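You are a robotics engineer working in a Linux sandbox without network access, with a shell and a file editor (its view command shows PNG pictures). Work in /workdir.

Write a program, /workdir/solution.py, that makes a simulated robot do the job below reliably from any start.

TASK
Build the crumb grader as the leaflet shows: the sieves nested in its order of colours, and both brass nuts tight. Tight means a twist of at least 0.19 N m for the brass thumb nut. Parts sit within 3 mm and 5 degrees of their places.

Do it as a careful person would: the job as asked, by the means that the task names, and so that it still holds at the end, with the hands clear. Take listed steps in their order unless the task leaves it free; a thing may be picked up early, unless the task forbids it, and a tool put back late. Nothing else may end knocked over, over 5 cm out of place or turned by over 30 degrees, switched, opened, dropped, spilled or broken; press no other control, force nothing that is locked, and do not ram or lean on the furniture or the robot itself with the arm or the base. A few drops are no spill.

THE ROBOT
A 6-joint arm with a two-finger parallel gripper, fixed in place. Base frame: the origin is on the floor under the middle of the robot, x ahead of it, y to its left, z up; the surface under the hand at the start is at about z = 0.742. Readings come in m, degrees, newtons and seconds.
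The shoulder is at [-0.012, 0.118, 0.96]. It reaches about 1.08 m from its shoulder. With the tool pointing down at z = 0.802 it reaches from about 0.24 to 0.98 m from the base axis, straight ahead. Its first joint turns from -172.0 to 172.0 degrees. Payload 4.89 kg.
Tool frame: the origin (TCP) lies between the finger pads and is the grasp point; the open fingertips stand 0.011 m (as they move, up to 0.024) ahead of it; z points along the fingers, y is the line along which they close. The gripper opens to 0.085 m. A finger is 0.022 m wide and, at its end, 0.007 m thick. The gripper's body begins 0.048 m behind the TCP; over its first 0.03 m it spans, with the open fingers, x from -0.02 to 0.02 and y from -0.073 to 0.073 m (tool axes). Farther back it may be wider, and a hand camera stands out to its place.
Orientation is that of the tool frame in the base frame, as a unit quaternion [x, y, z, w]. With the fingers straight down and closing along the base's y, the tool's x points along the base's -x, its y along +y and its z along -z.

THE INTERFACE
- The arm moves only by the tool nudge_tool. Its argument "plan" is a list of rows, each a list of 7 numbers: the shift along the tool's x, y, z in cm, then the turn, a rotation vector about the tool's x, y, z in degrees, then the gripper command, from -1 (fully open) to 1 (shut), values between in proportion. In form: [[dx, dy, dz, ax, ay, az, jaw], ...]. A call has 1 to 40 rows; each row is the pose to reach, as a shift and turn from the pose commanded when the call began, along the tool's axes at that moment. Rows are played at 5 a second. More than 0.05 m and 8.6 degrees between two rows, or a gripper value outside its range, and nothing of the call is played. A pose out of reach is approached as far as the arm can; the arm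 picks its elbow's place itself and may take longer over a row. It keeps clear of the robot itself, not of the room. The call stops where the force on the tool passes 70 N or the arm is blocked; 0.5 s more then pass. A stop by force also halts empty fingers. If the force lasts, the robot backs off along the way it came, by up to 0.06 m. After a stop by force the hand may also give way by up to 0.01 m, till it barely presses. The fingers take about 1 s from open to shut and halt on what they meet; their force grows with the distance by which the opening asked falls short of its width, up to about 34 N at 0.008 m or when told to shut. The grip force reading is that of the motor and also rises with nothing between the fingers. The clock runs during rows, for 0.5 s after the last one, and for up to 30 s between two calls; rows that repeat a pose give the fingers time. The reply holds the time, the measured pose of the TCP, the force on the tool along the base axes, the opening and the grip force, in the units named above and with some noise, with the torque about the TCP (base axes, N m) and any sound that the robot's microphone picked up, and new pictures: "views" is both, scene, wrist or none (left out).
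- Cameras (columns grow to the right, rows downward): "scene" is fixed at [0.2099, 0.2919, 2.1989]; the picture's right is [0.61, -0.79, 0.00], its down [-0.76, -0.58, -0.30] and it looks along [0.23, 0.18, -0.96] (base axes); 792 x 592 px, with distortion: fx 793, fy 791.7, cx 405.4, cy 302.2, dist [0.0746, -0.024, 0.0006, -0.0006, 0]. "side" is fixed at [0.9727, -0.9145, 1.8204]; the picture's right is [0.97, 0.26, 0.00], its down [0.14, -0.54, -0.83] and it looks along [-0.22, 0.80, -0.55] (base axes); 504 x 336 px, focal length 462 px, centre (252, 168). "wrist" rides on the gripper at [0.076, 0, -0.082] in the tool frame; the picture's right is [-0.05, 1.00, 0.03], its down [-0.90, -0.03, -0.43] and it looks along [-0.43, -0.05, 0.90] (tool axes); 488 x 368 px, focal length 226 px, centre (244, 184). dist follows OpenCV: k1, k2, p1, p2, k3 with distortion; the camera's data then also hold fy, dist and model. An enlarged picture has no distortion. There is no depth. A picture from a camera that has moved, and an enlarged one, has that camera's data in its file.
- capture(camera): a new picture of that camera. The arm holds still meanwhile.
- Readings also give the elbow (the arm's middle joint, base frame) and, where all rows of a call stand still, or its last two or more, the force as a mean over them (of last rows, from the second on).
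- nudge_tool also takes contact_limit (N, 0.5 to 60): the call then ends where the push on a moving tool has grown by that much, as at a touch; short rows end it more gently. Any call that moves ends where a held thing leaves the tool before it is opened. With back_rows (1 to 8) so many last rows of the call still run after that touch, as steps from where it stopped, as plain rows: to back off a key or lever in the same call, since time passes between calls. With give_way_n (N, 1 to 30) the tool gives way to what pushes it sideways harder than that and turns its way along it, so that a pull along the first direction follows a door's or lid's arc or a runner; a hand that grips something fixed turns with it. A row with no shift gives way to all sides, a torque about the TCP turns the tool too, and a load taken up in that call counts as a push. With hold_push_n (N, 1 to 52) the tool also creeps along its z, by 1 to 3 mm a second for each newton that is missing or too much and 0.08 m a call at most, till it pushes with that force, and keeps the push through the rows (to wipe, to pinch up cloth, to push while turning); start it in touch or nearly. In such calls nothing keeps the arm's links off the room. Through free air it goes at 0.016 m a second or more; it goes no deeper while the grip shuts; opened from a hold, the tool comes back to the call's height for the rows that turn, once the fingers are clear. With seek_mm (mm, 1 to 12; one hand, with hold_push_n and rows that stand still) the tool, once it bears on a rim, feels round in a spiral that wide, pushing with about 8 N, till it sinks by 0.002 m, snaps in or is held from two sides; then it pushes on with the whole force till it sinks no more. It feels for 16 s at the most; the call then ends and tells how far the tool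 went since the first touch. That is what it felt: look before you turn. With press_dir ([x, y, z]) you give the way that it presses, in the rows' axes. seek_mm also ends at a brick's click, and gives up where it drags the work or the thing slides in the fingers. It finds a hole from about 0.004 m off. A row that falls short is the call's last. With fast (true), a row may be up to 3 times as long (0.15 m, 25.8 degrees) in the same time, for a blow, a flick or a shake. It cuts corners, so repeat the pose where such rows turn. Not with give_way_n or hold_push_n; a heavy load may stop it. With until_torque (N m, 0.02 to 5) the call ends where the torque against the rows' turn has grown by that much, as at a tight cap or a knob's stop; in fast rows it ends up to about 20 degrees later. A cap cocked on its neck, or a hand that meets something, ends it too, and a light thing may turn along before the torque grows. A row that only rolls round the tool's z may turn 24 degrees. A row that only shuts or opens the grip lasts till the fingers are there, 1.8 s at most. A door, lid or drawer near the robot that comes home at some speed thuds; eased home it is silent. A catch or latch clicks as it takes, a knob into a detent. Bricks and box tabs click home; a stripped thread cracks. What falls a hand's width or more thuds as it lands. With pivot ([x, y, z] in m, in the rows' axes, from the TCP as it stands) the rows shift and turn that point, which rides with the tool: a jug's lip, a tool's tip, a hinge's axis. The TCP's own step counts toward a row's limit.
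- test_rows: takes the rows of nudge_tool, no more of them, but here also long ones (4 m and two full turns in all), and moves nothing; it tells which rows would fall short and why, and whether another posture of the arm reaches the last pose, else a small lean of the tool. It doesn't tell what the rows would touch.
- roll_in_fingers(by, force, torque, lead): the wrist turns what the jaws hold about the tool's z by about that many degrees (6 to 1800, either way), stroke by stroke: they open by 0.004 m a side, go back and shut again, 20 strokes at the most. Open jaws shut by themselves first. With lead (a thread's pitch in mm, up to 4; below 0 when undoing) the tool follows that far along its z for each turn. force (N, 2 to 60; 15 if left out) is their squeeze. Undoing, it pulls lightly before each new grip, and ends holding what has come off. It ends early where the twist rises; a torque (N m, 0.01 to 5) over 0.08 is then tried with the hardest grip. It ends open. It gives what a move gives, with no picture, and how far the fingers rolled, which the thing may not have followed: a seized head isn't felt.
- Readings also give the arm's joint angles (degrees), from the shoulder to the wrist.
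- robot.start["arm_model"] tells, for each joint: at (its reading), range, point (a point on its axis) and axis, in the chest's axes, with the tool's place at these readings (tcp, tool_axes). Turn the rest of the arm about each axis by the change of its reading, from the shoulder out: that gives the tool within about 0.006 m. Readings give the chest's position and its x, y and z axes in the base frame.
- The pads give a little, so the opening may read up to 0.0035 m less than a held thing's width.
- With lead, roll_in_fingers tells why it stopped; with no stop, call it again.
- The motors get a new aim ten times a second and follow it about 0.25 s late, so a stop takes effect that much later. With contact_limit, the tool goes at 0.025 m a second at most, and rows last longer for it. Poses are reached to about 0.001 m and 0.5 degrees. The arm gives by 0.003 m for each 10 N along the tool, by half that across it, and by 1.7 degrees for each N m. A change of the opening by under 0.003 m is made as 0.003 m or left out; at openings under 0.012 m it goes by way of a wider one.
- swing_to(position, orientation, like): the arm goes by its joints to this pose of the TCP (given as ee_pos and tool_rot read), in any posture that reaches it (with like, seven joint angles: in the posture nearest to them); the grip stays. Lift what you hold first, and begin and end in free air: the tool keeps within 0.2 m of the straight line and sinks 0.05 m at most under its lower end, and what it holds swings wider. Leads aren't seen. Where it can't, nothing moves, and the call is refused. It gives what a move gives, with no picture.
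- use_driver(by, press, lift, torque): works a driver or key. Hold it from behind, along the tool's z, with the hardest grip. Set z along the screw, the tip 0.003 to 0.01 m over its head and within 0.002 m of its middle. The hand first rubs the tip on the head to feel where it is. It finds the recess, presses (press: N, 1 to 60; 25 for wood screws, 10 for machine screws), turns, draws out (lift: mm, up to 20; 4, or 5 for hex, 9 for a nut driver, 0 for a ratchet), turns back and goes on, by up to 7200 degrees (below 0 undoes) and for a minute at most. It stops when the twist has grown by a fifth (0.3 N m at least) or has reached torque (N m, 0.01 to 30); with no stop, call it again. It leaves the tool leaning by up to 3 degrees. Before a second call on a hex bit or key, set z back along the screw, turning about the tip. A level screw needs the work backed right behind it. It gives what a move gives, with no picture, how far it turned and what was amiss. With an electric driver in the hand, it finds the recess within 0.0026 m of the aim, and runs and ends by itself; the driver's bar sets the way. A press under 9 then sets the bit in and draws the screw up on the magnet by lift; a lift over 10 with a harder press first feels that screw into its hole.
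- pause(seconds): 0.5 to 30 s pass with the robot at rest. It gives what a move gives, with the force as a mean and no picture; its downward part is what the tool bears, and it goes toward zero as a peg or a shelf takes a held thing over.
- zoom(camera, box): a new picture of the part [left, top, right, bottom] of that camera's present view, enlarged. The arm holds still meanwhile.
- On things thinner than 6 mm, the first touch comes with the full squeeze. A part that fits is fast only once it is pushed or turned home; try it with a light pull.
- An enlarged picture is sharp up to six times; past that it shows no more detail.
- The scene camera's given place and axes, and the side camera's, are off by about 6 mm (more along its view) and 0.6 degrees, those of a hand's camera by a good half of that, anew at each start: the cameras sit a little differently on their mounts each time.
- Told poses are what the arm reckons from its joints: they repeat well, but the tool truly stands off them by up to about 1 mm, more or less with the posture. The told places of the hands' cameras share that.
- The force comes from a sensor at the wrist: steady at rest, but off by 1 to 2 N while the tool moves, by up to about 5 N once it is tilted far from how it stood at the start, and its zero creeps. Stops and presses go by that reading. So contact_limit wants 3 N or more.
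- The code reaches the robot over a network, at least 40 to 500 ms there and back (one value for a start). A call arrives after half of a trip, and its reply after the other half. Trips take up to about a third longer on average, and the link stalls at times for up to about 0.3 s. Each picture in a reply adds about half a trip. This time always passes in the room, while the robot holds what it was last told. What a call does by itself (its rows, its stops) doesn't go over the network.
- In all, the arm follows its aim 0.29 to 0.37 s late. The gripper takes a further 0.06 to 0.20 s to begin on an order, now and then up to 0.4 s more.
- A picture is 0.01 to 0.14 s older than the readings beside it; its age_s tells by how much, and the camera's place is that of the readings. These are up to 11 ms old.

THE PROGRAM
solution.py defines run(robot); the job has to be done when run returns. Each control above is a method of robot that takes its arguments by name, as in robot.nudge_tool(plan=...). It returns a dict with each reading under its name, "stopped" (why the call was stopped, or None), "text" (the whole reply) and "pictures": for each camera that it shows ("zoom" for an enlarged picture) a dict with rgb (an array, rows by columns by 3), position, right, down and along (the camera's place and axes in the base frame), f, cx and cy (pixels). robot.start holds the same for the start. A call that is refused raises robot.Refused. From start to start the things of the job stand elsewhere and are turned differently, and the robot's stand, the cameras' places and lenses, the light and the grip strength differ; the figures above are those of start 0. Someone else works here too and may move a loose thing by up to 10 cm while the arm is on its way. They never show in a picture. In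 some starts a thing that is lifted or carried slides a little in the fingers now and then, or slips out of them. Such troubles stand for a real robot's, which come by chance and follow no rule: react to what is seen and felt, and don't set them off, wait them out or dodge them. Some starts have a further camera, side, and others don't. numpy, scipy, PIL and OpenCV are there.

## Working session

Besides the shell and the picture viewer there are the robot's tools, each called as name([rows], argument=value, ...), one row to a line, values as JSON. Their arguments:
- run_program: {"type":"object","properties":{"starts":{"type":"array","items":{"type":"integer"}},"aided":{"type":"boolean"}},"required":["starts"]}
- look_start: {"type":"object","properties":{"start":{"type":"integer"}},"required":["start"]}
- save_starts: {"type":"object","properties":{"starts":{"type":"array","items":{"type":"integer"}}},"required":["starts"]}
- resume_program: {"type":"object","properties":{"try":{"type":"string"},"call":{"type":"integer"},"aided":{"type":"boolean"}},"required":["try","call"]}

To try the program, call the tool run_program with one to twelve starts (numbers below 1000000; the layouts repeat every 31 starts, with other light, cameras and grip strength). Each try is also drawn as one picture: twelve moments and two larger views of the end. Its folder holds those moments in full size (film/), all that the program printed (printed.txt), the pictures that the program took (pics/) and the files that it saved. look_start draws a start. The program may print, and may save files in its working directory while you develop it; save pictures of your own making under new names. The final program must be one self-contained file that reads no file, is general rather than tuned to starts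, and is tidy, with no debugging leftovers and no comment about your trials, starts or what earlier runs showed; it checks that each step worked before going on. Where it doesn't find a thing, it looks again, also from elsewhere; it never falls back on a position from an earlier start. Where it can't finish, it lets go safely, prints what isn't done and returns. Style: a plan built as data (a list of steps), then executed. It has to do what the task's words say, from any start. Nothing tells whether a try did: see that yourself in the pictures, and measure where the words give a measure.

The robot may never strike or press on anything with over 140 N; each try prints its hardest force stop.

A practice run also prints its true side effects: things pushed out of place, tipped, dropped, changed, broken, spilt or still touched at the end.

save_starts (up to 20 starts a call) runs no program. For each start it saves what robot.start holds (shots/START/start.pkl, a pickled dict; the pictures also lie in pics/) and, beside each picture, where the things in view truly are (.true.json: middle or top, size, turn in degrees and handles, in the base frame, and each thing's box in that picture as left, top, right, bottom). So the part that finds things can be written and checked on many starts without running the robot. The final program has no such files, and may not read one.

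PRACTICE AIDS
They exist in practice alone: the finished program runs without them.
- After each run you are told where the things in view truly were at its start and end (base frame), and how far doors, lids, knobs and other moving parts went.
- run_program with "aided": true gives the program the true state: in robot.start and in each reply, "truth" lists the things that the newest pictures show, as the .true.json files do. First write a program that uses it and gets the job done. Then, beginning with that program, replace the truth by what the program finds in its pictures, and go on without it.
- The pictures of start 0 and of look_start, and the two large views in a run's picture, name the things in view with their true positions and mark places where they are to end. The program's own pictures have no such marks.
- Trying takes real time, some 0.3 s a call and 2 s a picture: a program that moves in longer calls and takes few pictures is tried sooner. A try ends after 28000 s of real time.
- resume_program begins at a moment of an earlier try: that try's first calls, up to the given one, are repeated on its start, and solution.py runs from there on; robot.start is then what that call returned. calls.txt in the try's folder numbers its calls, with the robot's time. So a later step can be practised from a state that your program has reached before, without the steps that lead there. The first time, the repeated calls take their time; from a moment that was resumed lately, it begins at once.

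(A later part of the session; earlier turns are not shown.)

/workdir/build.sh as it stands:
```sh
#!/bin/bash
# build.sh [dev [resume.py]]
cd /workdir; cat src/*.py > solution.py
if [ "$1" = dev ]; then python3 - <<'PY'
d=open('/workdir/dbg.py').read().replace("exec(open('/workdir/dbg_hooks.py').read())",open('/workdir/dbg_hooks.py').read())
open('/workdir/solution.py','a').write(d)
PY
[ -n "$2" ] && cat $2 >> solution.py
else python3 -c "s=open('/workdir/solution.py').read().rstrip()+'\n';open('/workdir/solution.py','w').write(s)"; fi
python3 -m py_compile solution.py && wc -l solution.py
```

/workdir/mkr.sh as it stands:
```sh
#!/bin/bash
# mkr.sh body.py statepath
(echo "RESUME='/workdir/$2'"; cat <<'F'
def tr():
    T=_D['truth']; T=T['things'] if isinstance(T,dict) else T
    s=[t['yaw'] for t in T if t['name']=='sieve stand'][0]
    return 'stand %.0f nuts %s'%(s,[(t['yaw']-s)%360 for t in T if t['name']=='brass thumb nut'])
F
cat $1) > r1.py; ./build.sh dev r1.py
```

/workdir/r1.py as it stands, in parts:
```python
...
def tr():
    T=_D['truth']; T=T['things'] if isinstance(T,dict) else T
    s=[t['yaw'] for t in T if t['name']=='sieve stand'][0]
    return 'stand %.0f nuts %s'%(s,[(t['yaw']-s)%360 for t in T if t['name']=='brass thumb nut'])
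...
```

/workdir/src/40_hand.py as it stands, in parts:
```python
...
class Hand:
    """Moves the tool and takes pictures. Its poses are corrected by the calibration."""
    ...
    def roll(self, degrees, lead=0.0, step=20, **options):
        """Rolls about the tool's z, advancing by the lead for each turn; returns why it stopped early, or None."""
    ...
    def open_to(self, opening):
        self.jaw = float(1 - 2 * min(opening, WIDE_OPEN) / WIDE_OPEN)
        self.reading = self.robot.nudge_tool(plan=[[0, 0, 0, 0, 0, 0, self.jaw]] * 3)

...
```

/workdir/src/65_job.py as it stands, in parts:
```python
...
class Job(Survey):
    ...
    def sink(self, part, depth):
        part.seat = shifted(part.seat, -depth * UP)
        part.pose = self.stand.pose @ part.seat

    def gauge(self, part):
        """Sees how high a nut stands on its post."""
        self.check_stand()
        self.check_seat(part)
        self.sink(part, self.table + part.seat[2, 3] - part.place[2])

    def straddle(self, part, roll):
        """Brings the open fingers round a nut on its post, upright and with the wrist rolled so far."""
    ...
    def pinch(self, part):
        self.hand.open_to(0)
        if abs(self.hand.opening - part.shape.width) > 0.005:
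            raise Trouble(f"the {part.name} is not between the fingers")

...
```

resume_program(try="runs/025_start12", call=502, aided=true)

```text
start 12: the program ran to its end; ended at 1048 s after 157 calls; force stops 0; side effects: the hand isn't clear of wj clamp; picture: runs/026_start12/film.png
truly, at the start (base frame, m): sieve stand middle [0.448, 0.328, 0.819], turned -152.0 degrees; bottom pan middle [0.374, 0.616, 0.755], turned -35.0 degrees; blue sieve middle [0.529, 0.544, 0.755], turned 156.0 degrees; green sieve middle [0.292, 0.455, 0.755], turned 83.0 degrees; yellow sieve middle [0.304, 0.725, 0.755], turned -118.0 degrees; red sieve middle [0.798, 0.113, 0.755], turned 161.0 degrees; sieve lid middle [0.567, 0.196, 0.755], turned -66.0 degrees; clamp bar middle [0.451, 0.859, 0.745], turned -171.0 degrees; brass thumb nut middle [0.708, 0.273, 0.749], turned -140.0 degrees; brass thumb nut middle [0.884, 0.304, 0.749], turned -3.0 degrees
truly, at the end (base frame, m): sieve stand middle [0.448, 0.328, 0.819], turned -152.0 degrees; bottom pan middle [0.449, 0.328, 0.772], turned -56.0 degrees; blue sieve middle [0.449, 0.328, 0.794], turned 144.0 degrees; green sieve middle [0.45, 0.328, 0.817], turned 61.0 degrees; yellow sieve middle [0.449, 0.328, 0.84], turned -165.0 degrees; red sieve middle [0.449, 0.329, 0.863], turned -171.0 degrees; sieve lid middle [0.449, 0.329, 0.886], turned -48.0 degrees; clamp bar middle [0.449, 0.328, 0.885], turned -152.0 degrees; brass thumb nut middle [0.39, 0.297, 0.899], turned -133.0 degrees; brass thumb nut middle [0.507, 0.359, 0.898], turned -84.0 degrees; grader leaflet middle [0.713, 0.583, 0.882], turned -51.0 degrees
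first nut stand -152 nuts [20.0, 185.0] [35, 29, 41, 31, 45, 28, 43, 43, 56, 29, 40, 56, 49, 56, 49, 68] stand -152 nuts [19.0, 101.0] h157.40
second nut stand -152 nuts [19.0, 101.0] [69, 49, 20, 62, 86] stand -152 nuts [19.0, 101.0] h157.86
first nut stand -152 nuts [19.0, 101.0] [66, 52, 60, 53, 59, 57, 85, 67, 43, 19] stand -152 nuts [19.0, 68.0] h157.46
second nut stand -152 nuts [19.0, 68.0] [70, 24, 24, 65, 86, 68, 49, 22, 69, 86] stand -152 nuts [19.0, 68.0] h157.64
second nut stand -152 nuts [19.0, 68.0] [-26, -33, -36, -26, -23, -27, -26, -27, -20, -20, -20, -18] stand -152 nuts [82.0, 68.0] h157.68
second nut stand -152 nuts [82.0, 68.0] [25, 29, 35, 21, 40, 34, 30, 31, 44, 40, 70, 50, 20, 62, 85, 61, 47, 22, 64, 85] stand -152 nuts [19.0, 68.0] h157.67
```

```bash
cd /workdir && for r in 011 012 013 014; do echo == $r; grep "clamp'" runs/$r*/printed.txt | sed "s/('sieve', [^)]*), //" | tail -9 | cut -c1-220; done
```

```text
== 011
== 012
== 013
== 014
 253  621.4 touch [('clamp', 0.892, -55.0, 0), ('brass', 0.913, 20.0, 0)] [-68.7 0.0 162.4|yaw-89.8 tilt0.3] q6 90.1
 255  623.5 first 60 [('clamp', 0.892, -55.0, 0), ('brass', 0.908, -25.0, 0), ('brass', 0.912, -40.0, 0)] [-68.8 0.0 162.2|yaw-150.0 tilt1.1] q6 150.4
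 264  646.5 stroke [('clamp', 0.892, -55.0, 0), ('brass', 0.908, -25.0, 0), ('brass', 0.911, 20.0, 0)] [-68.1 -0.6 159.9|yaw-149.3 tilt1.4] q6 149.3
 270  666.4 stroke [('clamp', 0.892, -55.0, 0), ('brass', 0.908, -25.0, 0), ('brass', 0.91, 80.0, 0)] [-68.1 -1.0 158.4|yaw-150.2 tilt1.1] q6 150.3
 276  685.9 stroke [('clamp', 0.892, -55.0, 0), ('brass', 0.908, -25.0, 0), ('brass', 0.909, 141.0, 0)] [-68.3 -0.3 157.5|yaw-149.0 tilt1.5] q6 148.8
 282  704.8 stroke [('clamp', 0.892, -55.0, 0), ('brass', 0.908, -25.0, 0), ('brass', 0.908, -159.0, 0)] [-68.0 -0.8 157.1|yaw-150.2 tilt1.4] q6 150.2
```

```bash
cd /workdir && for r in 011 012 013; do echo == $r; wc -l runs/$r*/printed.txt; grep -i "nut\b.*\[\|brass\|ERR" runs/$r*/printed.txt | tail -14 | cut -c1-190; done; grep -n "rolled" runs/01[123]*/printed.txt | sed "s/F \[.*T \[/T[/; s/mean force[^/]*//" | cut -c1-230 | tail -14
```

```text
== 011
72 runs/011_start0/printed.txt
 171  368.9     spot(clamp bar,View,[0.4434 0.7632 0.7422],0.0250,0.0010) -> True [451.8 771.4 742.2|yaw141.0 tilt0.0]ERR [-0.2  0.4  0.1] truetilt 0 yaw -39.0 cpu0.3
 179  383.1     measure_grip() -> None grip[-0.0 0.2 24.1|yaw-179.8 tilt0.1] op37.1 ERR [-0.2  0.4  1.3] truetilt 0 yaw -39.0 cpu0.0
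 182  391.1     measure_grip() -> None grip[-0.1 0.0 24.2|yaw-179.8 tilt0.3] op37.1 ERR [-0.3 -0.2  1. ] truetilt 1 yaw -55.0 cpu0.0
 184  393.3     measure_grip() -> None grip[0.2 -0.0 24.0|yaw-179.8 tilt0.1] op37.1 ERR [0.  0.7 1.4] truetilt 0 yaw -55.0 cpu0.0
 193  411.8 fit(first nut,[68.9 0.0 162.8|yaw0.0 tilt0.0])
 194  414.0     best_grasp(first nut) -> [729.5 518.3 772.0|yaw-75.0 tilt0.0] room 39.5 cpu0.0
 196  416.8     spot(first nut,View,[0.7295 0.5183 0.7422],0.0250,0.0010) -> True [728.8 516.6 742.2|yaw-0.0 tilt0.0]ERR [-0.2  0.6  0.6] truetilt 0 yaw 47.0 cpu0.1
 196  416.8     best_grasp(first nut) -> [728.8 516.6 772.0|yaw-75.0 tilt0.0] room 39.5 cpu0.0
 204  430.9     measure_grip() -> None grip[-0.1 0.2 29.1|yaw-74.7 tilt0.2] op26.7 ERR [-0.1 -0.2  1.3] truetilt 0 yaw 47.0 cpu0.9
 207  439.6 !! fit(first nut,[68.9 0.0 162.8|yaw0.0 tilt0.0]) the first nut is not in the fingers as it should be
== 012
21 runs/012_start0/printed.txt
 209  441.8   measure_grip() -> None grip[-0.4 0.1 29.3|yaw-74.7 tilt0.3] op26.7 ERR [-0.9 -0.2  1. ] truetilt 1 yaw 62.0 cpu0.0
 211  443.9   measure_grip() -> None grip[-0.1 0.2 29.2|yaw-74.7 tilt0.2] op26.7 ERR [-0.8  0.4  1. ] truetilt 0 yaw 63.0 cpu0.0
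 216  450.9 touch [('sieve stand', [0.518, 0.572, 0.823], -55.0, 0, [0.742, 0.905]), ('brass thumb nut', [0.478, 0.628, 0.913], 62.0, 0, [0.903, 0.922])] nut in stand [68.4 0.0 162.7|yaw-110
 218  453.5 90 [('sieve stand', [0.518, 0.572, 0.823], -55.0, 0, [0.742, 0.905]), ('brass thumb nut', [0.478, 0.628, 0.912], -27.0, 0, [0.903, 0.922])] nut in stand [68.7 -0.1 162.4|yaw159.8
 220  482.8 roll [('sieve stand', [0.518, 0.572, 0.823], -55.0, 0, [0.742, 0.905]), ('brass thumb nut', [0.478, 0.628, 0.911], -27.0, 0, [0.902, 0.92])] nut in stand [68.8 -0.4 160.8|yaw159.
 222  512.9 roll [('sieve stand', [0.518, 0.572, 0.823], -55.0, 0, [0.742, 0.905]), ('brass thumb nut', [0.478, 0.628, 0.91], -27.0, 0, [0.901, 0.919])] nut in stand [68.9 -0.6 160.0|yaw159.
 224  542.5 roll [('sieve stand', [0.518, 0.572, 0.823], -55.0, 0, [0.742, 0.905]), ('brass thumb nut', [0.478, 0.628, 0.909], -26.0, 0, [0.899, 0.918])] nut in stand [68.9 -0.2 159.3|yaw159
 226  573.5 roll [('sieve stand', [0.518, 0.572, 0.823], -55.0, 0, [0.742, 0.905]), ('brass thumb nut', [0.478, 0.628, 0.908], -25.0, 0, [0.898, 0.917])] nut in stand [69.1 -1.3 158.7|yaw159
== 013
17 runs/013_start0/printed.txt
runs/012_start0/printed.txt:13: 219  482.8 . roll_in_fingers {'by': 360, 'lead': 1.25, 'torque': 0.3} z932.5 T[-0.04, -0.01, -0.01] op41.2 g 0.0 / fingers rolled: 360.0 / strokes: 4
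runs/012_start0/printed.txt:15: 221  512.9 . roll_in_fingers {'by': 360, 'lead': 1.25, 'torque': 0.3} z931.7 T[-0.09, -0.03, 0.01] op41.2 g 0.1 / fingers rolled: 360.0 / strokes: 4
runs/012_start0/printed.txt:17: 223  542.5 . roll_in_fingers {'by': 360, 'lead': 1.25, 'torque': 0.3} z931.0 T[-0.06, -0.04, -0.01] op41.2 g 0.0 / fingers rolled: 360.0 / strokes: 4
runs/012_start0/printed.txt:19: 225  573.5 . roll_in_fingers {'by': 360, 'lead': 1.25, 'torque': 0.3} z930.4 T[-0.03, -0.02, 0.0] op40.9 g 0.0 / fingers rolled: 360.0 / strokes: 4
```

```bash
cd /workdir && sed "s/F \[.*T \[/T[/; s/mean force[^/]*//" runs/013*/printed.txt | cut -c1-330; for d in 025_start6 025_start12 025_start0 025_start10; do echo $d; grep "measure(.*nut" runs/$d/log.txt | sed 's/.*measure(\(.\).*in stand \[[^ ]* [^ ]* \([^|]*\).*ERR \[.* \([^ ]\+\) *\].*yaw \([^ ]*\).*/\1 \2 (\4)/' | tr '\n' ';'; echo; done
```

```text
 231  588.7 settle([477.5 628.6 929.0|yaw15.4 tilt0.0]) -> None miss [ 0.1 -0.1 -0.2] cpu0.0
 232  590.8 closed [0.7, -1.2, 0.7] [-0.05, -0.01, -0.02]
 233  594.7 . nudge_tool {'until_torque': 0.08} z928.5 T[-0.07, -0.04, 0.02] op26.4 g 33.8 
 234  594.7 stroke [([0.518, 0.572, 0.823], -55.0, [0.742, 0.905]), ([0.478, 0.628, 0.906], 33.0, [0.897, 0.916])] [68.5 -0.4 156.9|yaw24.8 tilt0.4] q6 150.7
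 239  610.3 settle([477.5 628.6 928.0|yaw15.4 tilt0.0]) -> None miss [ 0.2 -0.2  0.7] cpu0.0
 240  612.1 closed [0.0, 0.5, 1.4] [-0.03, 0.01, 0.0]
 241  616.4 . nudge_tool {'until_torque': 0.08} z928.1 T[-0.08, -0.02, 0.02] op26.4 g 33.8 
 242  616.4 stroke [([0.518, 0.572, 0.823], -55.0, [0.742, 0.905]), ([0.478, 0.628, 0.905], 93.0, [0.896, 0.915])] [68.2 -0.1 156.5|yaw24.7 tilt0.3] q6 150.9
 248  633.3 settle([477.5 628.6 927.0|yaw15.4 tilt0.0]) -> None miss [-0.3 -0.4 -0.2] cpu0.0
 249  635.2 closed [0.2, -2.3, 1.2] [-0.12, -0.03, 0.0]
 250  639.9 . nudge_tool {'until_torque': 0.08} z926.4 T[-0.05, 0.01, -0.05] op26.4 g 33.6 stopped in row 12: the torque grew by the amount asked; the commanded pose is now the measured one
 251  639.9 stroke [([0.518, 0.572, 0.823], -55.0, [0.742, 0.905]), ([0.478, 0.628, 0.905], -119.0, [0.895, 0.914])] [68.1 -0.8 154.8|yaw112.9 tilt0.3] q6 62.7
-94.7 0.03 [0.2, 0.3, 0.5]; -89.4 0.04 [-0.1, 0.6, 0.5]; -84.7 0.03 [-0.2, 0.5, 0.9]; -79.5 0.03 [-0.1, 0.4, 0.5]; -74.3 0.02 [0.3, 0.3, 0.5]; -69.3 0.01 [-0.3, 0.6, 0.7];  262  663.1 tight [([0.518, 0.572, 0.823], -55.0, [0.742, 0.905]), ([0.478, 0.628, 0.905], -149.0, [0.895, 0.914])] [69.0 -0.0 154.0|yaw-115.2 tilt0.5] q6 -69
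-64.6 0.01 [0.3, 0.8, 0.9]; -59.6 0.01 [0.1, 0.0, 0.8]; -54.4 0.04 [0.2, 0.6, 0.6]; -49.6 0.04 [0.2, 0.7, 0.6]; -44.7 0.03 [0.4, 0.5, 0.9]; -39.5 0.02 [0.2, -0.1, 0.8];  269  672.5 tight [([0.518, 0.572, 0.823], -55.0, [0.742, 0.905]), ([0.478, 0.628, 0.905], -179.0, [0.895, 0.914])] [69.0 -0.3 153.9|yaw-145.1 tilt0.5] q6 -39.5
-34.6 0.03 [0.2, 0.4, 0.7]; -29.5 0.02 [0.1, 0.2, 0.6]; -24.7 0.01 [0.1, 0.1, 0.8]; -19.7 0.0 [0.0, 0.3, 0.7]; -14.7 0.0 [0.1, 0.3, 0.8]; -9.8 0.02 [0.3, 0.2, 0.9];  276  681.9 tight [([0.518, 0.572, 0.823], -55.0, [0.742, 0.905]), ([0.478, 0.628, 0.904], 151.0, [0.895, 0.914])] [69.0 -0.6 153.8|yaw-174.9 tilt0.4] q6 -9.8
-4.6 0.02 [0.4, 0.4, 1.0]; 0.5 0.02 [0.5, 0.1, 0.9]; 5.5 0.03 [0.4, 0.0, 0.7]; 10.5 0.02 [-0.2, 0.0, -2.1]; 15.5 0.01 [-0.5, -0.1, -2.3]; 20.6 0.01 [-0.7, -0.4, -2.2];  283  692.1 tight [([0.518, 0.572, 0.823], -55.0, [0.742, 0.905]), ([0.478, 0.628, 0.904], 121.0, [0.895, 0.914])] [68.7 -0.8 153.7|yaw154.9 tilt0.3] q6 20.6
 283  692.1 END cpu 1
025_start6
f 1.3 (-171.0);f -0.0 (-110.0);f 0.4 (-50.0);f -0.4 (9.0);f -0.0 (70.0);f 0.2 (130.0);f -0.0 (-170.0);f 0.1 (63.0);s 1.2 (125.0);s -0.1 (-176.0);s 0.1 (-115.0);s -0.1 (-55.0);s 0.2 (5.0);s 0.1 (65.0);s 0.2 (125.0);s -0.0 (-174.0);s -0.0 (83.0);f 0.0 (63.0);f 0.0 (123.0);f -0.1 (96.0);f -0.1 (89.0);s -0.2 (83.0);s 0.2 (50.0);s -0.1 (37.0);
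025_start12
f 0.2 (164.0);f -0.3 (-137.0);f -0.1 (-77.0);f 0.1 (-18.0);f 0.1 (42.0);f -0.3 (102.0);s -0.1 (-5.0);s 0.0 (55.0);s -0.2 (115.0);s 0.1 (175.0);s 0.1 (-125.0);s 0.0 (-65.0);s -0.1 (67.0);f 0.4 (102.0);f 0.1 (162.0);f 0.1 (48.0);f -0.2 (45.0);s -0.2 (67.0);s 0.1 (-53.0);s 0.0 (-57.0);
025_start0
f -0.4 (158.0);f 0.2 (-142.0);f 0.1 (-82.0);f -0.0 (-23.0);f -0.2 (37.0);f -0.0 (170.0);s -0.3 (179.0);s -0.0 (-122.0);s 0.3 (-62.0);s -0.0 (-3.0);s -0.2 (57.0);s 0.1 (116.0);s 0.0 (-54.0);f 0.1 (170.0);f 0.0 (-129.0);f -0.3 (103.0);f 0.0 (97.0);s -0.1 (-55.0);s -0.1 (-161.0);s 0.1 (-174.0);
025_start10
f 0.4 (46.0);f 0.0 (105.0);f -0.3 (165.0);f 0.1 (-135.0);f 0.2 (-75.0);f 0.0 (-16.0);f 0.0 (129.0);s 0.8 (-156.0);s -0.1 (-96.0);s 0.3 (-36.0);s -0.3 (24.0);s -0.1 (84.0);s 0.0 (145.0);s 0.0 (-155.0);s -0.0 (91.0);f -0.1 (129.0);f 0.1 (-155.0);f 0.0 (-171.0);s 0.2 (92.0);s -0.1 (36.0);s 0.1 (15.0);
```

```bash
cd /workdir && grep -h "SAVED before run_down" runs/025_start12/log.txt; cat > b_curve.py <<'E'
def resumed(job):
    hand=job.hand
    def strokes(name,N,deg,top):
        part=job.parts[name]
        job.straddle(part,-150 if deg>0 else 150); job.gauge(part); a=tr(); job.pinch(part); t=[]
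        for k in range(N):
            Hand.roll(hand,deg,part.shape.lead,max(2.5,abs(deg)/6)); t.append(round(100*hand.reading['torque'][2]))
            if abs(t[-1])>top: break
        job.sink(part,part.shape.lead*deg*len(t)/360)
        hand.open_to(part.shape.gap); job.gauge(part); print(name,a,t,tr(),'h%.2f'%(part.seat[2,3]/part.shape.mm))
        return abs(t[-1])>top
    strokes('first nut',3,-100,60); strokes('first nut',3,-100,60); strokes('first nut',3,-100,60)
    for _ in range(2):
        if strokes('second nut',25,12,45): break
    strokes('second nut',3,-100,90); strokes('second nut',3,-100,60); strokes('second nut',3,-100,60); strokes('second nut',3,-100,60)
    for _ in range(4): strokes('first nut',3,100,60)
    for _ in range(3):
        if strokes('first nut',25,12,45): break
E
n=$(grep -h "SAVED before run_down" runs/025_start12/log.txt | sed -n 3p | awk '{print $1}'); ./mkr.sh b_curve.py runs/025_start12/state_$n.pkl
```

```text
 244  459.2 SAVED before run_down
 319  604.1 SAVED before run_down
 376  709.2 SAVED before run_down
 412  762.7 SAVED before run_down
1897 solution.py
```

resume_program(try="runs/025_start12", call=376, aided=true)

```text
start 12: the program ran to its end; ended at 1084 s after 252 calls; force stops 0; side effects: the hand isn't clear of wj clamp; wj thumb0 was turned back after it was tightened; picture: runs/027_start12/film.png
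truly, at the start (base frame, m): sieve stand middle [0.448, 0.328, 0.819], turned -152.0 degrees; bottom pan middle [0.374, 0.616, 0.755], turned -35.0 degrees; blue sieve middle [0.529, 0.544, 0.755], turned 156.0 degrees; green sieve middle [0.292, 0.455, 0.755], turned 83.0 degrees; yellow sieve middle [0.304, 0.725, 0.755], turned -118.0 degrees; red sieve middle [0.798, 0.113, 0.755], turned 161.0 degrees; sieve lid middle [0.567, 0.196, 0.755], turned -66.0 degrees; clamp bar middle [0.451, 0.859, 0.745], turned -171.0 degrees; brass thumb nut middle [0.708, 0.273, 0.749], turned -140.0 degrees; brass thumb nut middle [0.884, 0.304, 0.749], turned -3.0 degrees
truly, at the end (base frame, m): sieve stand middle [0.449, 0.328, 0.819], turned -152.0 degrees; bottom pan middle [0.449, 0.328, 0.772], turned -56.0 degrees; blue sieve middle [0.449, 0.329, 0.795], turned 144.0 degrees; green sieve middle [0.45, 0.329, 0.817], turned 62.0 degrees; yellow sieve middle [0.449, 0.329, 0.84], turned -165.0 degrees; red sieve middle [0.449, 0.33, 0.863], turned -170.0 degrees; sieve lid middle [0.45, 0.33, 0.886], turned -48.0 degrees; clamp bar middle [0.449, 0.329, 0.886], turned -151.0 degrees; brass thumb nut middle [0.39, 0.297, 0.902], turned 100.0 degrees; brass thumb nut middle [0.507, 0.36, 0.898], turned -160.0 degrees; grader leaflet middle [0.713, 0.583, 0.882], turned -51.0 degrees
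first nut stand -152 nuts [219.0, 254.0] [-3, -3, -2] stand -152 nuts [219.0, 193.0] h159.72
first nut stand -152 nuts [219.0, 193.0] [-2, -3, -1] stand -152 nuts [219.0, 133.0] h161.04
first nut stand -152 nuts [219.0, 133.0] [-2, -1, -1] stand -152 nuts [219.0, 73.0] h162.16
second nut stand -152 nuts [219.0, 73.0] [-1, -1, -1, 2, 0, 1, 0, 3, 1, 2, -1, 2, 2, 2, 1, 1, 1, 2, 2, 1, 2, 4, -1, 4, 9] stand -152 nuts [281.0, 73.0] h157.47
second nut stand -152 nuts [281.0, 73.0] [8, 10, 11, 14, 14, 20, 23, 24, 26, 30, 26, 34, 111] stand -152 nuts [135.0, 73.0] h156.65
second nut stand -152 nuts [135.0, 73.0] [-14, -4, -1] stand -152 nuts [74.0, 73.0] h157.56
second nut stand -152 nuts [74.0, 73.0] [1, -1, -1] stand -152 nuts [13.0, 73.0] h158.78
second nut stand -152 nuts [13.0, 73.0] [0, -2, -3] stand -152 nuts [313.0, 73.0] h159.48
second nut stand -152 nuts [313.0, 73.0] [-3, -2, -1] stand -152 nuts [252.0, 73.0] h160.76
first nut stand -152 nuts [252.0, 73.0] [-1, 1, 2] stand -152 nuts [252.0, 133.0] h161.35
first nut stand -152 nuts [252.0, 133.0] [-1, 0, 2] stand -152 nuts [252.0, 193.0] h160.28
first nut stand -152 nuts [252.0, 193.0] [2, -2, -2] stand -152 nuts [252.0, 253.0] h158.99
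first nut stand -152 nuts [252.0, 253.0] [0, 2, -1] stand -152 nuts [252.0, 313.0] h158.27
first nut stand -152 nuts [252.0, 313.0] [2, 0, 1, 0, 1, 0, 0, 2, 1, 4, 4, 5, 6, 7, 8, 10, 11, 13, 15, 20, 21, 25, 24, 32, 34] stand -152 nuts [252.0, 15.0] h157.39
first nut stand -152 nuts [252.0, 15.0] [32, 50] stand -152 nuts [252.0, 352.0] h156.96
```

```bash
cd /workdir
cat > b_back.py <<'E'
def resumed(job):
    hand=job.hand
    for name in ('first nut','second nut'):
        part=job.parts[name]
        job.straddle(part,150); job.gauge(part); a=tr(); job.pinch(part); t=[]
        for deg in [-2]*8+[-40]*7:
            Hand.roll(hand,deg,part.shape.lead,max(2.5,abs(deg)/4)); t.append(round(100*hand.reading['torque'][2]))
        job.sink(part,-part.shape.lead*0.8)
        hand.open_to(part.shape.gap); job.gauge(part); print(name,a,t,tr())
E
./mkr.sh b_back.py runs/025_start12/state_502.pkl
```

```text
1888 solution.py
```

resume_program(try="runs/025_start12", call=502, aided=true)

```text
start 12: the program ran to its end; ended at 930 s after 54 calls; force stops 0; side effects: the hand isn't clear of wj stand; wj thumb0 was turned back after it was tightened; picture: runs/028_start12/film.png
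truly, at the start (base frame, m): sieve stand middle [0.448, 0.328, 0.819], turned -152.0 degrees; bottom pan middle [0.374, 0.616, 0.755], turned -35.0 degrees; blue sieve middle [0.529, 0.544, 0.755], turned 156.0 degrees; green sieve middle [0.292, 0.455, 0.755], turned 83.0 degrees; yellow sieve middle [0.304, 0.725, 0.755], turned -118.0 degrees; red sieve middle [0.798, 0.113, 0.755], turned 161.0 degrees; sieve lid middle [0.567, 0.196, 0.755], turned -66.0 degrees; clamp bar middle [0.451, 0.859, 0.745], turned -171.0 degrees; brass thumb nut middle [0.708, 0.273, 0.749], turned -140.0 degrees; brass thumb nut middle [0.884, 0.304, 0.749], turned -3.0 degrees
truly, at the end (base frame, m): sieve stand middle [0.448, 0.328, 0.819], turned -152.0 degrees; bottom pan middle [0.449, 0.328, 0.772], turned -56.0 degrees; blue sieve middle [0.449, 0.329, 0.795], turned 144.0 degrees; green sieve middle [0.45, 0.329, 0.818], turned 62.0 degrees; yellow sieve middle [0.449, 0.329, 0.84], turned -165.0 degrees; red sieve middle [0.448, 0.329, 0.863], turned -170.0 degrees; sieve lid middle [0.449, 0.329, 0.886], turned -48.0 degrees; clamp bar middle [0.449, 0.329, 0.885], turned -152.0 degrees; brass thumb nut middle [0.39, 0.297, 0.9], turned 164.0 degrees; brass thumb nut middle [0.507, 0.36, 0.9], turned -31.0 degrees; grader leaflet middle [0.713, 0.583, 0.882], turned -51.0 degrees
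first nut stand -152 nuts [20.0, 185.0] [-24, -19, -26, -28, -26, -18, -15, -17, -14, -6, -6, -3, -4, -2, -3] stand -152 nuts [20.0, 121.0]
second nut stand -152 nuts [20.0, 121.0] [-4, -5, -7, -5, -6, -5, -4, -6, -5, -3, -2, -2, -1, -1, -1] stand -152 nuts [316.0, 121.0]
```

```bash
cd /workdir && ls && wc -l src/*.py && cat build.sh mkr.sh
```

```text
__pycache__
b_back.py
b_curve.py
base.py
build.sh
dbg.py
dbg_hooks.py
dev.py
ed.py
ev.sh
ex.py
lg.sh
mkr.sh
mont.py
pics
r1.py
r_push.py
runs
shots
solution.py
src
start0
t_cal.py
t_col.py
t_grip.py
t_kin.py
t_leaf.py
t_leaf0.py
t_parts.py
t_plan.py
t_scene.py
t_stand.py
t_stand2.py
t_tmp.py
truth.py
tw.py
v
   88 src/00_head.py
   61 src/10_kin.py
  247 src/20_view.py
  119 src/25_search.py
  252 src/30_shapes.py
  160 src/40_hand.py
  107 src/50_route.py
  297 src/60_survey.py
  348 src/65_job.py
   55 src/70_plan.py
 1734 total
#!/bin/bash
# build.sh [dev [resume.py]]
cd /workdir; cat src/*.py > solution.py
if [ "$1" = dev ]; then python3 - <<'PY'
d=open('/workdir/dbg.py').read().replace("exec(open('/workdir/dbg_hooks.py').read())",open('/workdir/dbg_hooks.py').read())
open('/workdir/solution.py','a').write(d)
PY
[ -n "$2" ] && cat $2 >> solution.py
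else python3 -c "s=open('/workdir/solution.py').read().rstrip()+'\n';open('/workdir/solution.py','w').write(s)"; fi
python3 -m py_compile solution.py && wc -l solution.py
#!/bin/bash
# mkr.sh body.py statepath
(echo "RESUME='/workdir/$2'"; cat <<'F'
def tr():
    T=_D['truth']; T=T['things'] if isinstance(T,dict) else T
    s=[t['yaw'] for t in T if t['name']=='sieve stand'][0]
    return 'stand %.0f nuts %s'%(s,[(t['yaw']-s)%360 for t in T if t['name']=='brass thumb nut'])
F
cat $1) > r1.py; ./build.sh dev r1.py
```

```bash
cd /workdir && cat src/00_head.py src/40_hand.py src/70_plan.py
```

```text
"""Builds the crumb grader: pan, four sieves in the leaflet's order, lid, clamp bar and two tight nuts."""
import contextlib
import copy
import heapq
import itertools
from dataclasses import dataclass

import cv2
import numpy as np
from scipy.optimize import least_squares
from scipy.spatial.transform import Rotation

UP = np.array([0.0, 0.0, 1.0])
TABLE_HEIGHT = 0.742  # as the task gives it; measured before anything is touched
TIGHT = 0.19  # N m
LIFT = 0.045


class Trouble(Exception):
    """A step did not work out."""


# ---------------------------------------------------------------- frames (4 x 4 matrices)

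def frame(place=(0, 0, 0), turn=(0, 0, 0)):
    """The frame at a place, turned by a rotation vector in degrees."""
    out = np.eye(4)
    out[:3, :3] = cv2.Rodrigues(np.radians(np.asarray(turn, float)))[0]
    out[:3, 3] = place
    return out


def scaled(size):
    return np.diag([size, size, size, 1.0])


def inverse(pose):
    out = np.eye(4)
    out[:3, :3] = pose[:3, :3].T
    out[:3, 3] = -pose[:3, :3].T @ pose[:3, 3]
    return out


def carry(pose, points):
    """Points given in a frame (or in each of a stack of frames), in that frame's parent."""
    origin = pose[:3, 3] if pose.ndim == 2 else pose[:, None, :3, 3]
    return np.asarray(points, float) @ np.swapaxes(pose[..., :3, :3], -1, -2) + origin


def shifted(pose, by):
    out = pose.copy()
    out[:3, 3] += by
    return out


def turn_of(pose):
    return Rotation.from_matrix(pose[:3, :3]).as_rotvec(degrees=True)


def norm(vector):
    return np.linalg.norm(vector, axis=-1)


def unit(vector):
    return vector / np.maximum(norm(vector), 1e-12)[..., None]


def heading(vector):
    return np.degrees(np.arctan2(vector[1], vector[0]))


def angle_between(a, b):
    return np.degrees(np.arccos(np.clip(unit(a) @ unit(b), -1, 1)))


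def pointing_down(place, yaw, lean=0.0, tip=0.0):
    """A tool pose with x toward the heading yaw, then leant about its y and tipped about its x."""
    return frame(place, (0, 0, yaw)) @ frame(turn=(180, 0, 0)) @ frame(turn=(0, lean, 0)) @ frame(turn=(tip, 0, 0))


def between(start, end, step=0.02, swing=6.0):
    """Poses on the straight way from start (left out) to end."""
    change = inverse(start) @ end
    shift, turn = change[:3, 3], turn_of(change)
    count = int(max(1, np.ceil(norm(shift) / step), np.ceil(norm(turn) / swing)))
    return [start @ frame(shift * k / count, turn * k / count) for k in range(1, count + 1)]


# ---------------------------------------------------------------- the robot

WIDE_OPEN = 0.085


def fingertip(opening):
    """How far the fingertips stand ahead of the TCP."""
    return np.sqrt(0.057 ** 2 - (opening / 2 - 0.005) ** 2) - 0.0325


def finger_balls(opening):
    tip, side = fingertip(opening), opening / 2
    one = [(x, side + 0.0035, tip - 0.004, 0.0045) for x in (-0.007, 0, 0.007)]
    one += [(x, side + 0.0065, tip - back, 0.007) for x in (-0.005, 0.005) for back in (0.013, 0.023, 0.033)]
    return np.vstack([one, np.array(one) * [1, -1, 1, 1]])


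def gripper_balls(opening):
    tip, side = fingertip(opening), opening / 2
    knuckle = np.linspace((0, side + 0.022, tip - 0.05, 0.014), (0, 0.052 + side / 4, -0.06 - side / 2, 0.014), 3)
    one = np.vstack([knuckle, (0, side + 0.008, tip - 0.047, 0.015), (0, 0.018, -0.074, 0.026)])
    middle = [(0, 0, z, 0.043) for z in (-0.12, -0.15, -0.18, -0.21, -0.27)]
    extras = [(0.084, 0, -0.096, 0.024), (0.055, 0, -0.11, 0.012), (-0.044, 0, -0.095, 0.022), (-0.044, 0, -0.113, 0.022)]
    return np.vstack([one, one * [1, -1, 1, 1], middle, extras])


def zoom_box(view, points):
    """The part of a view, of the view's own proportions, that holds the points."""
    pixels = np.clip(view.project(points), 0, view.size)
    half = view.size / 2 * np.clip(np.max(np.ptp(pixels, axis=0) / view.size), 1 / 6, 1)
    middle = np.clip((pixels.min(0) + pixels.max(0)) / 2, half, view.size - half)
    return [int(round(value)) for value in (*(middle - half), *(middle + half))]


class Hand:
    """Moves the tool and takes pictures. Its poses are corrected by the calibration."""

    def __init__(self, robot):
        self.robot, self.reading = robot, robot.start
        self.arm = Arm(robot.start)
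        self.jaw = -1.0
        self.joint_error, self.wrist_error, self.scene_error = np.zeros(6), np.eye(4), np.eye(4)
        self.mount = inverse(self.told) @ camera_pose(robot.start["pictures"]["wrist"])

    @property
    def told(self):
        return frame(self.reading["ee_pos"], Rotation.from_quat(self.reading["tool_rot"]).as_rotvec(degrees=True))

    @property
    def angles(self):
        return np.delete(self.reading["joint angles"], 2)

    @property
    def pose(self):
        return self.correction(self.angles, self.joint_error) @ self.told

    @property
    def opening(self):
        return self.reading["opening"]

    def correction(self, angles, joint_error):
        return self.arm.chain(angles + joint_error)[0] @ inverse(self.arm.chain(angles)[0])

    def play(self, poses, rest=2, **options):
        """Goes through the poses; returns why it stopped early, or None."""
        aims, angles = [], self.angles
        for pose in poses + poses[-1:] * rest:
            solved = self.arm.joints(pose)
            angles = angles if solved is None else solved
            aims.append(inverse(self.correction(angles, self.joint_error)) @ pose)
        origin = self.told
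        for batch in np.array_split(np.array(aims), -(-len(aims) // 40)):
            changes = inverse(origin) @ batch
            rows = [[float(value) for value in (*100 * change[:3, 3], *turn_of(change), self.jaw)] for change in changes]
            self.reading = self.robot.nudge_tool(plan=rows, **options)
            if self.reading["stopped"]:
                break
            origin = batch[-1]
        return self.reading["stopped"]

    def move(self, pose, step=0.015):
        """A straight move through free air."""
        stopped = self.play(between(self.pose, pose, step))
        if stopped:
            raise Trouble(stopped)

    def feel(self, pose, force, step=0.004):
        """A straight move that ends at a touch; returns how far it fell short."""
        self.play(between(self.pose, pose, step), rest=1, contact_limit=force)
        return norm(self.pose[:3, 3] - pose[:3, 3])

    def settle(self, pose):
        """Goes to a pose as exactly as the arm can."""
        self.move(pose)
        for _ in range(6):
            miss = inverse(self.pose) @ pose
            shift, turn = miss[:3, 3], turn_of(miss)
            if norm(shift[:2]) < 0.0006 and abs(shift[2]) < 0.001 and abs(turn).max() < 0.4:
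                break
            self.move(self.pose @ frame(0.6 * shift, 0.6 * turn))

    def roll(self, degrees, lead=0.0, step=20, **options):
        """Rolls about the tool's z, advancing by the lead for each turn; returns why it stopped early, or None."""
        if abs(degrees) < 1:
            return None
        turns = np.linspace(0, degrees, 2 + int(abs(degrees) / step))[1:].tolist()
        rows = [[0, 0, lead * turn / 3.6, 0, 0, turn, self.jaw] for turn in turns]
        self.reading = self.robot.nudge_tool(plan=rows, **options)
        return self.reading["stopped"]

    def bear_down(self, depth):
        """Aims so far beyond the place of what the fingers hold, so that the arm pushes on it like a spring."""
        rows = [[0, 0, 25 * depth * quarter, 0, 0, 0, self.jaw] for quarter in (1, 2, 3, 4)]
        self.reading = self.robot.nudge_tool(plan=rows)

    def open_to(self, opening):
        self.jaw = float(1 - 2 * min(opening, WIDE_OPEN) / WIDE_OPEN)
        self.reading = self.robot.nudge_tool(plan=[[0, 0, 0, 0, 0, 0, self.jaw]] * 3)

    def fingers_screen(self):
        tip, side = fingertip(self.opening) + 0.001, self.opening / 2 - 0.0003
        solids = [Box((-0.021, -0.075, -0.1), (0.021, 0.075, -0.047))]
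        for half, reach, ahead in ((0.012, 0.01, tip), (0.009, 0.016, tip - 0.006), (0.02, 0.045, tip - 0.036)):
            solids += [Box((-half, side, -0.06), (half, side + reach, ahead)),
                       Box((-half, -side - reach, -0.06), (half, -side, ahead))]
        return self.pose, solids

    def arm_screens(self):
        pose, corners = self.arm.chain(self.angles)
        corners = [self.arm.base, *corners, carry(pose, (0, 0, -0.1))]
        links = [rod(*link) for link in zip(corners, corners[1:], (0.09, 0.08, 0.058, 0.064, 0.064, 0.058))]
        return links + [rod(*carry(pose, [(0, -0.04, -0.04), (0, 0.04, -0.04)]), 0.065),
                        rod(*carry(pose, [(-0.03, 0, -0.1), (0.08, 0, -0.1)]), 0.035)]

    def picture(self, camera, pose, points):
        if points is None:
            return self.robot.capture(camera=camera)["pictures"][camera]
        whole = View(self.robot.start["pictures"][camera])
        whole.pose = pose
        return self.robot.zoom(camera=camera, box=zoom_box(whole, points))["pictures"]["zoom"]

    def wrist_view(self, points=None):
        """A view from the hand, enlarged round the points if any are given."""
        view = View(self.picture("wrist", self.pose @ self.mount @ self.wrist_error, points), [self.fingers_screen()])
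        view.pose = self.correction(self.angles, self.joint_error) @ view.pose @ self.wrist_error
        return view

    def scene_view(self, points=None):
        pose = camera_pose(self.robot.start["pictures"]["scene"]) @ self.scene_error
        view = View(self.picture("scene", pose, points), self.arm_screens())
        view.pose = pose
        return view

    def looking_at(self, point, distance, roll, lean=0.0, aside=14.0):
        """The pose that has a point so far ahead of the hand's camera, clear of the fingers in its picture."""
        pose = pointing_down((0, 0, 0), heading(point - self.arm.base) + 169 - roll, lean)
        sight = self.mount[:3, 3] + distance * np.array([-np.sin(np.radians(aside)), 0, np.cos(np.radians(aside))])
        return shifted(pose, point - carry(pose, sight))


# ---------------------------------------------------------------- the plan
# A step is (what it is called, the method of Job that does and checks it, its arguments).

TRIES = 6

SURVEY = [
    ("find the stand and the leaflet", Job.find_stand_and_leaflet),
    ("measure the stand", Job.calibrate),
    ("align the scene camera", Job.align_scene),
    ("find the parts", Job.find_parts),
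    ("read the leaflet", Job.read_leaflet),
]


def assembly(order, mm):
    """Both nuts are run down before either is tightened: one alone would lever the bar off the other post."""
    names = ["pan", *(f"{colour} sieve" for colour in order), "lid", "clamp bar"]
    heights = 18, 42, 66, 90, 114, 138, 148
    return [(f"seat the {name}", Job.stack, name, frame((0, 0, height * mm))) for name, height in zip(names, heights)] + [
        ("start the first nut", Job.start_nut, "first nut", frame((70 * mm, 0, 165 * mm))),
        ("run the first nut down to near the bar", Job.run_down, "first nut", 158.8 * mm),
        ("start the second nut", Job.start_nut, "second nut", frame((-70 * mm, 0, 165 * mm))),
        ("run the second nut down to near the bar", Job.run_down, "second nut", 158.2 * mm),
        ("turn the first nut till it is snug", Job.run_down, "first nut", 156 * mm),
        ("turn the second nut till it is snug", Job.run_down, "second nut", 156 * mm),
        ("tighten the second nut", Job.tighten, "second nut"),
        ("tighten the first nut", Job.tighten, "first nut"),
        ("try the second nut again", Job.tighten, "second nut"),
    ]


def execute(job, plan, failures):
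    """Takes the steps in their order; returns those that are not done."""
    for index, (title, action, *arguments) in enumerate(plan):
        for _ in range(TRIES):
            try:
                action(job, *arguments)
                break
            except failures as failure:
                print(f"{title}: {failure}")
                with contextlib.suppress(*failures):
                    job.recover()
        else:
            return [step[0] for step in plan[index:]]
    return []


def run(robot):
    job, failures = Job(robot), (Trouble, robot.Refused)
    undone = execute(job, SURVEY, failures)
    undone += ["build the grader"] if undone else execute(job, assembly(job.order, job.stand.shape.mm), failures)
    undone += execute(job, [("take the hand clear", Job.withdraw)], failures)
    print("Not done: " + "; ".join(undone) if undone else "The grader is built and both nuts are tight.")
```

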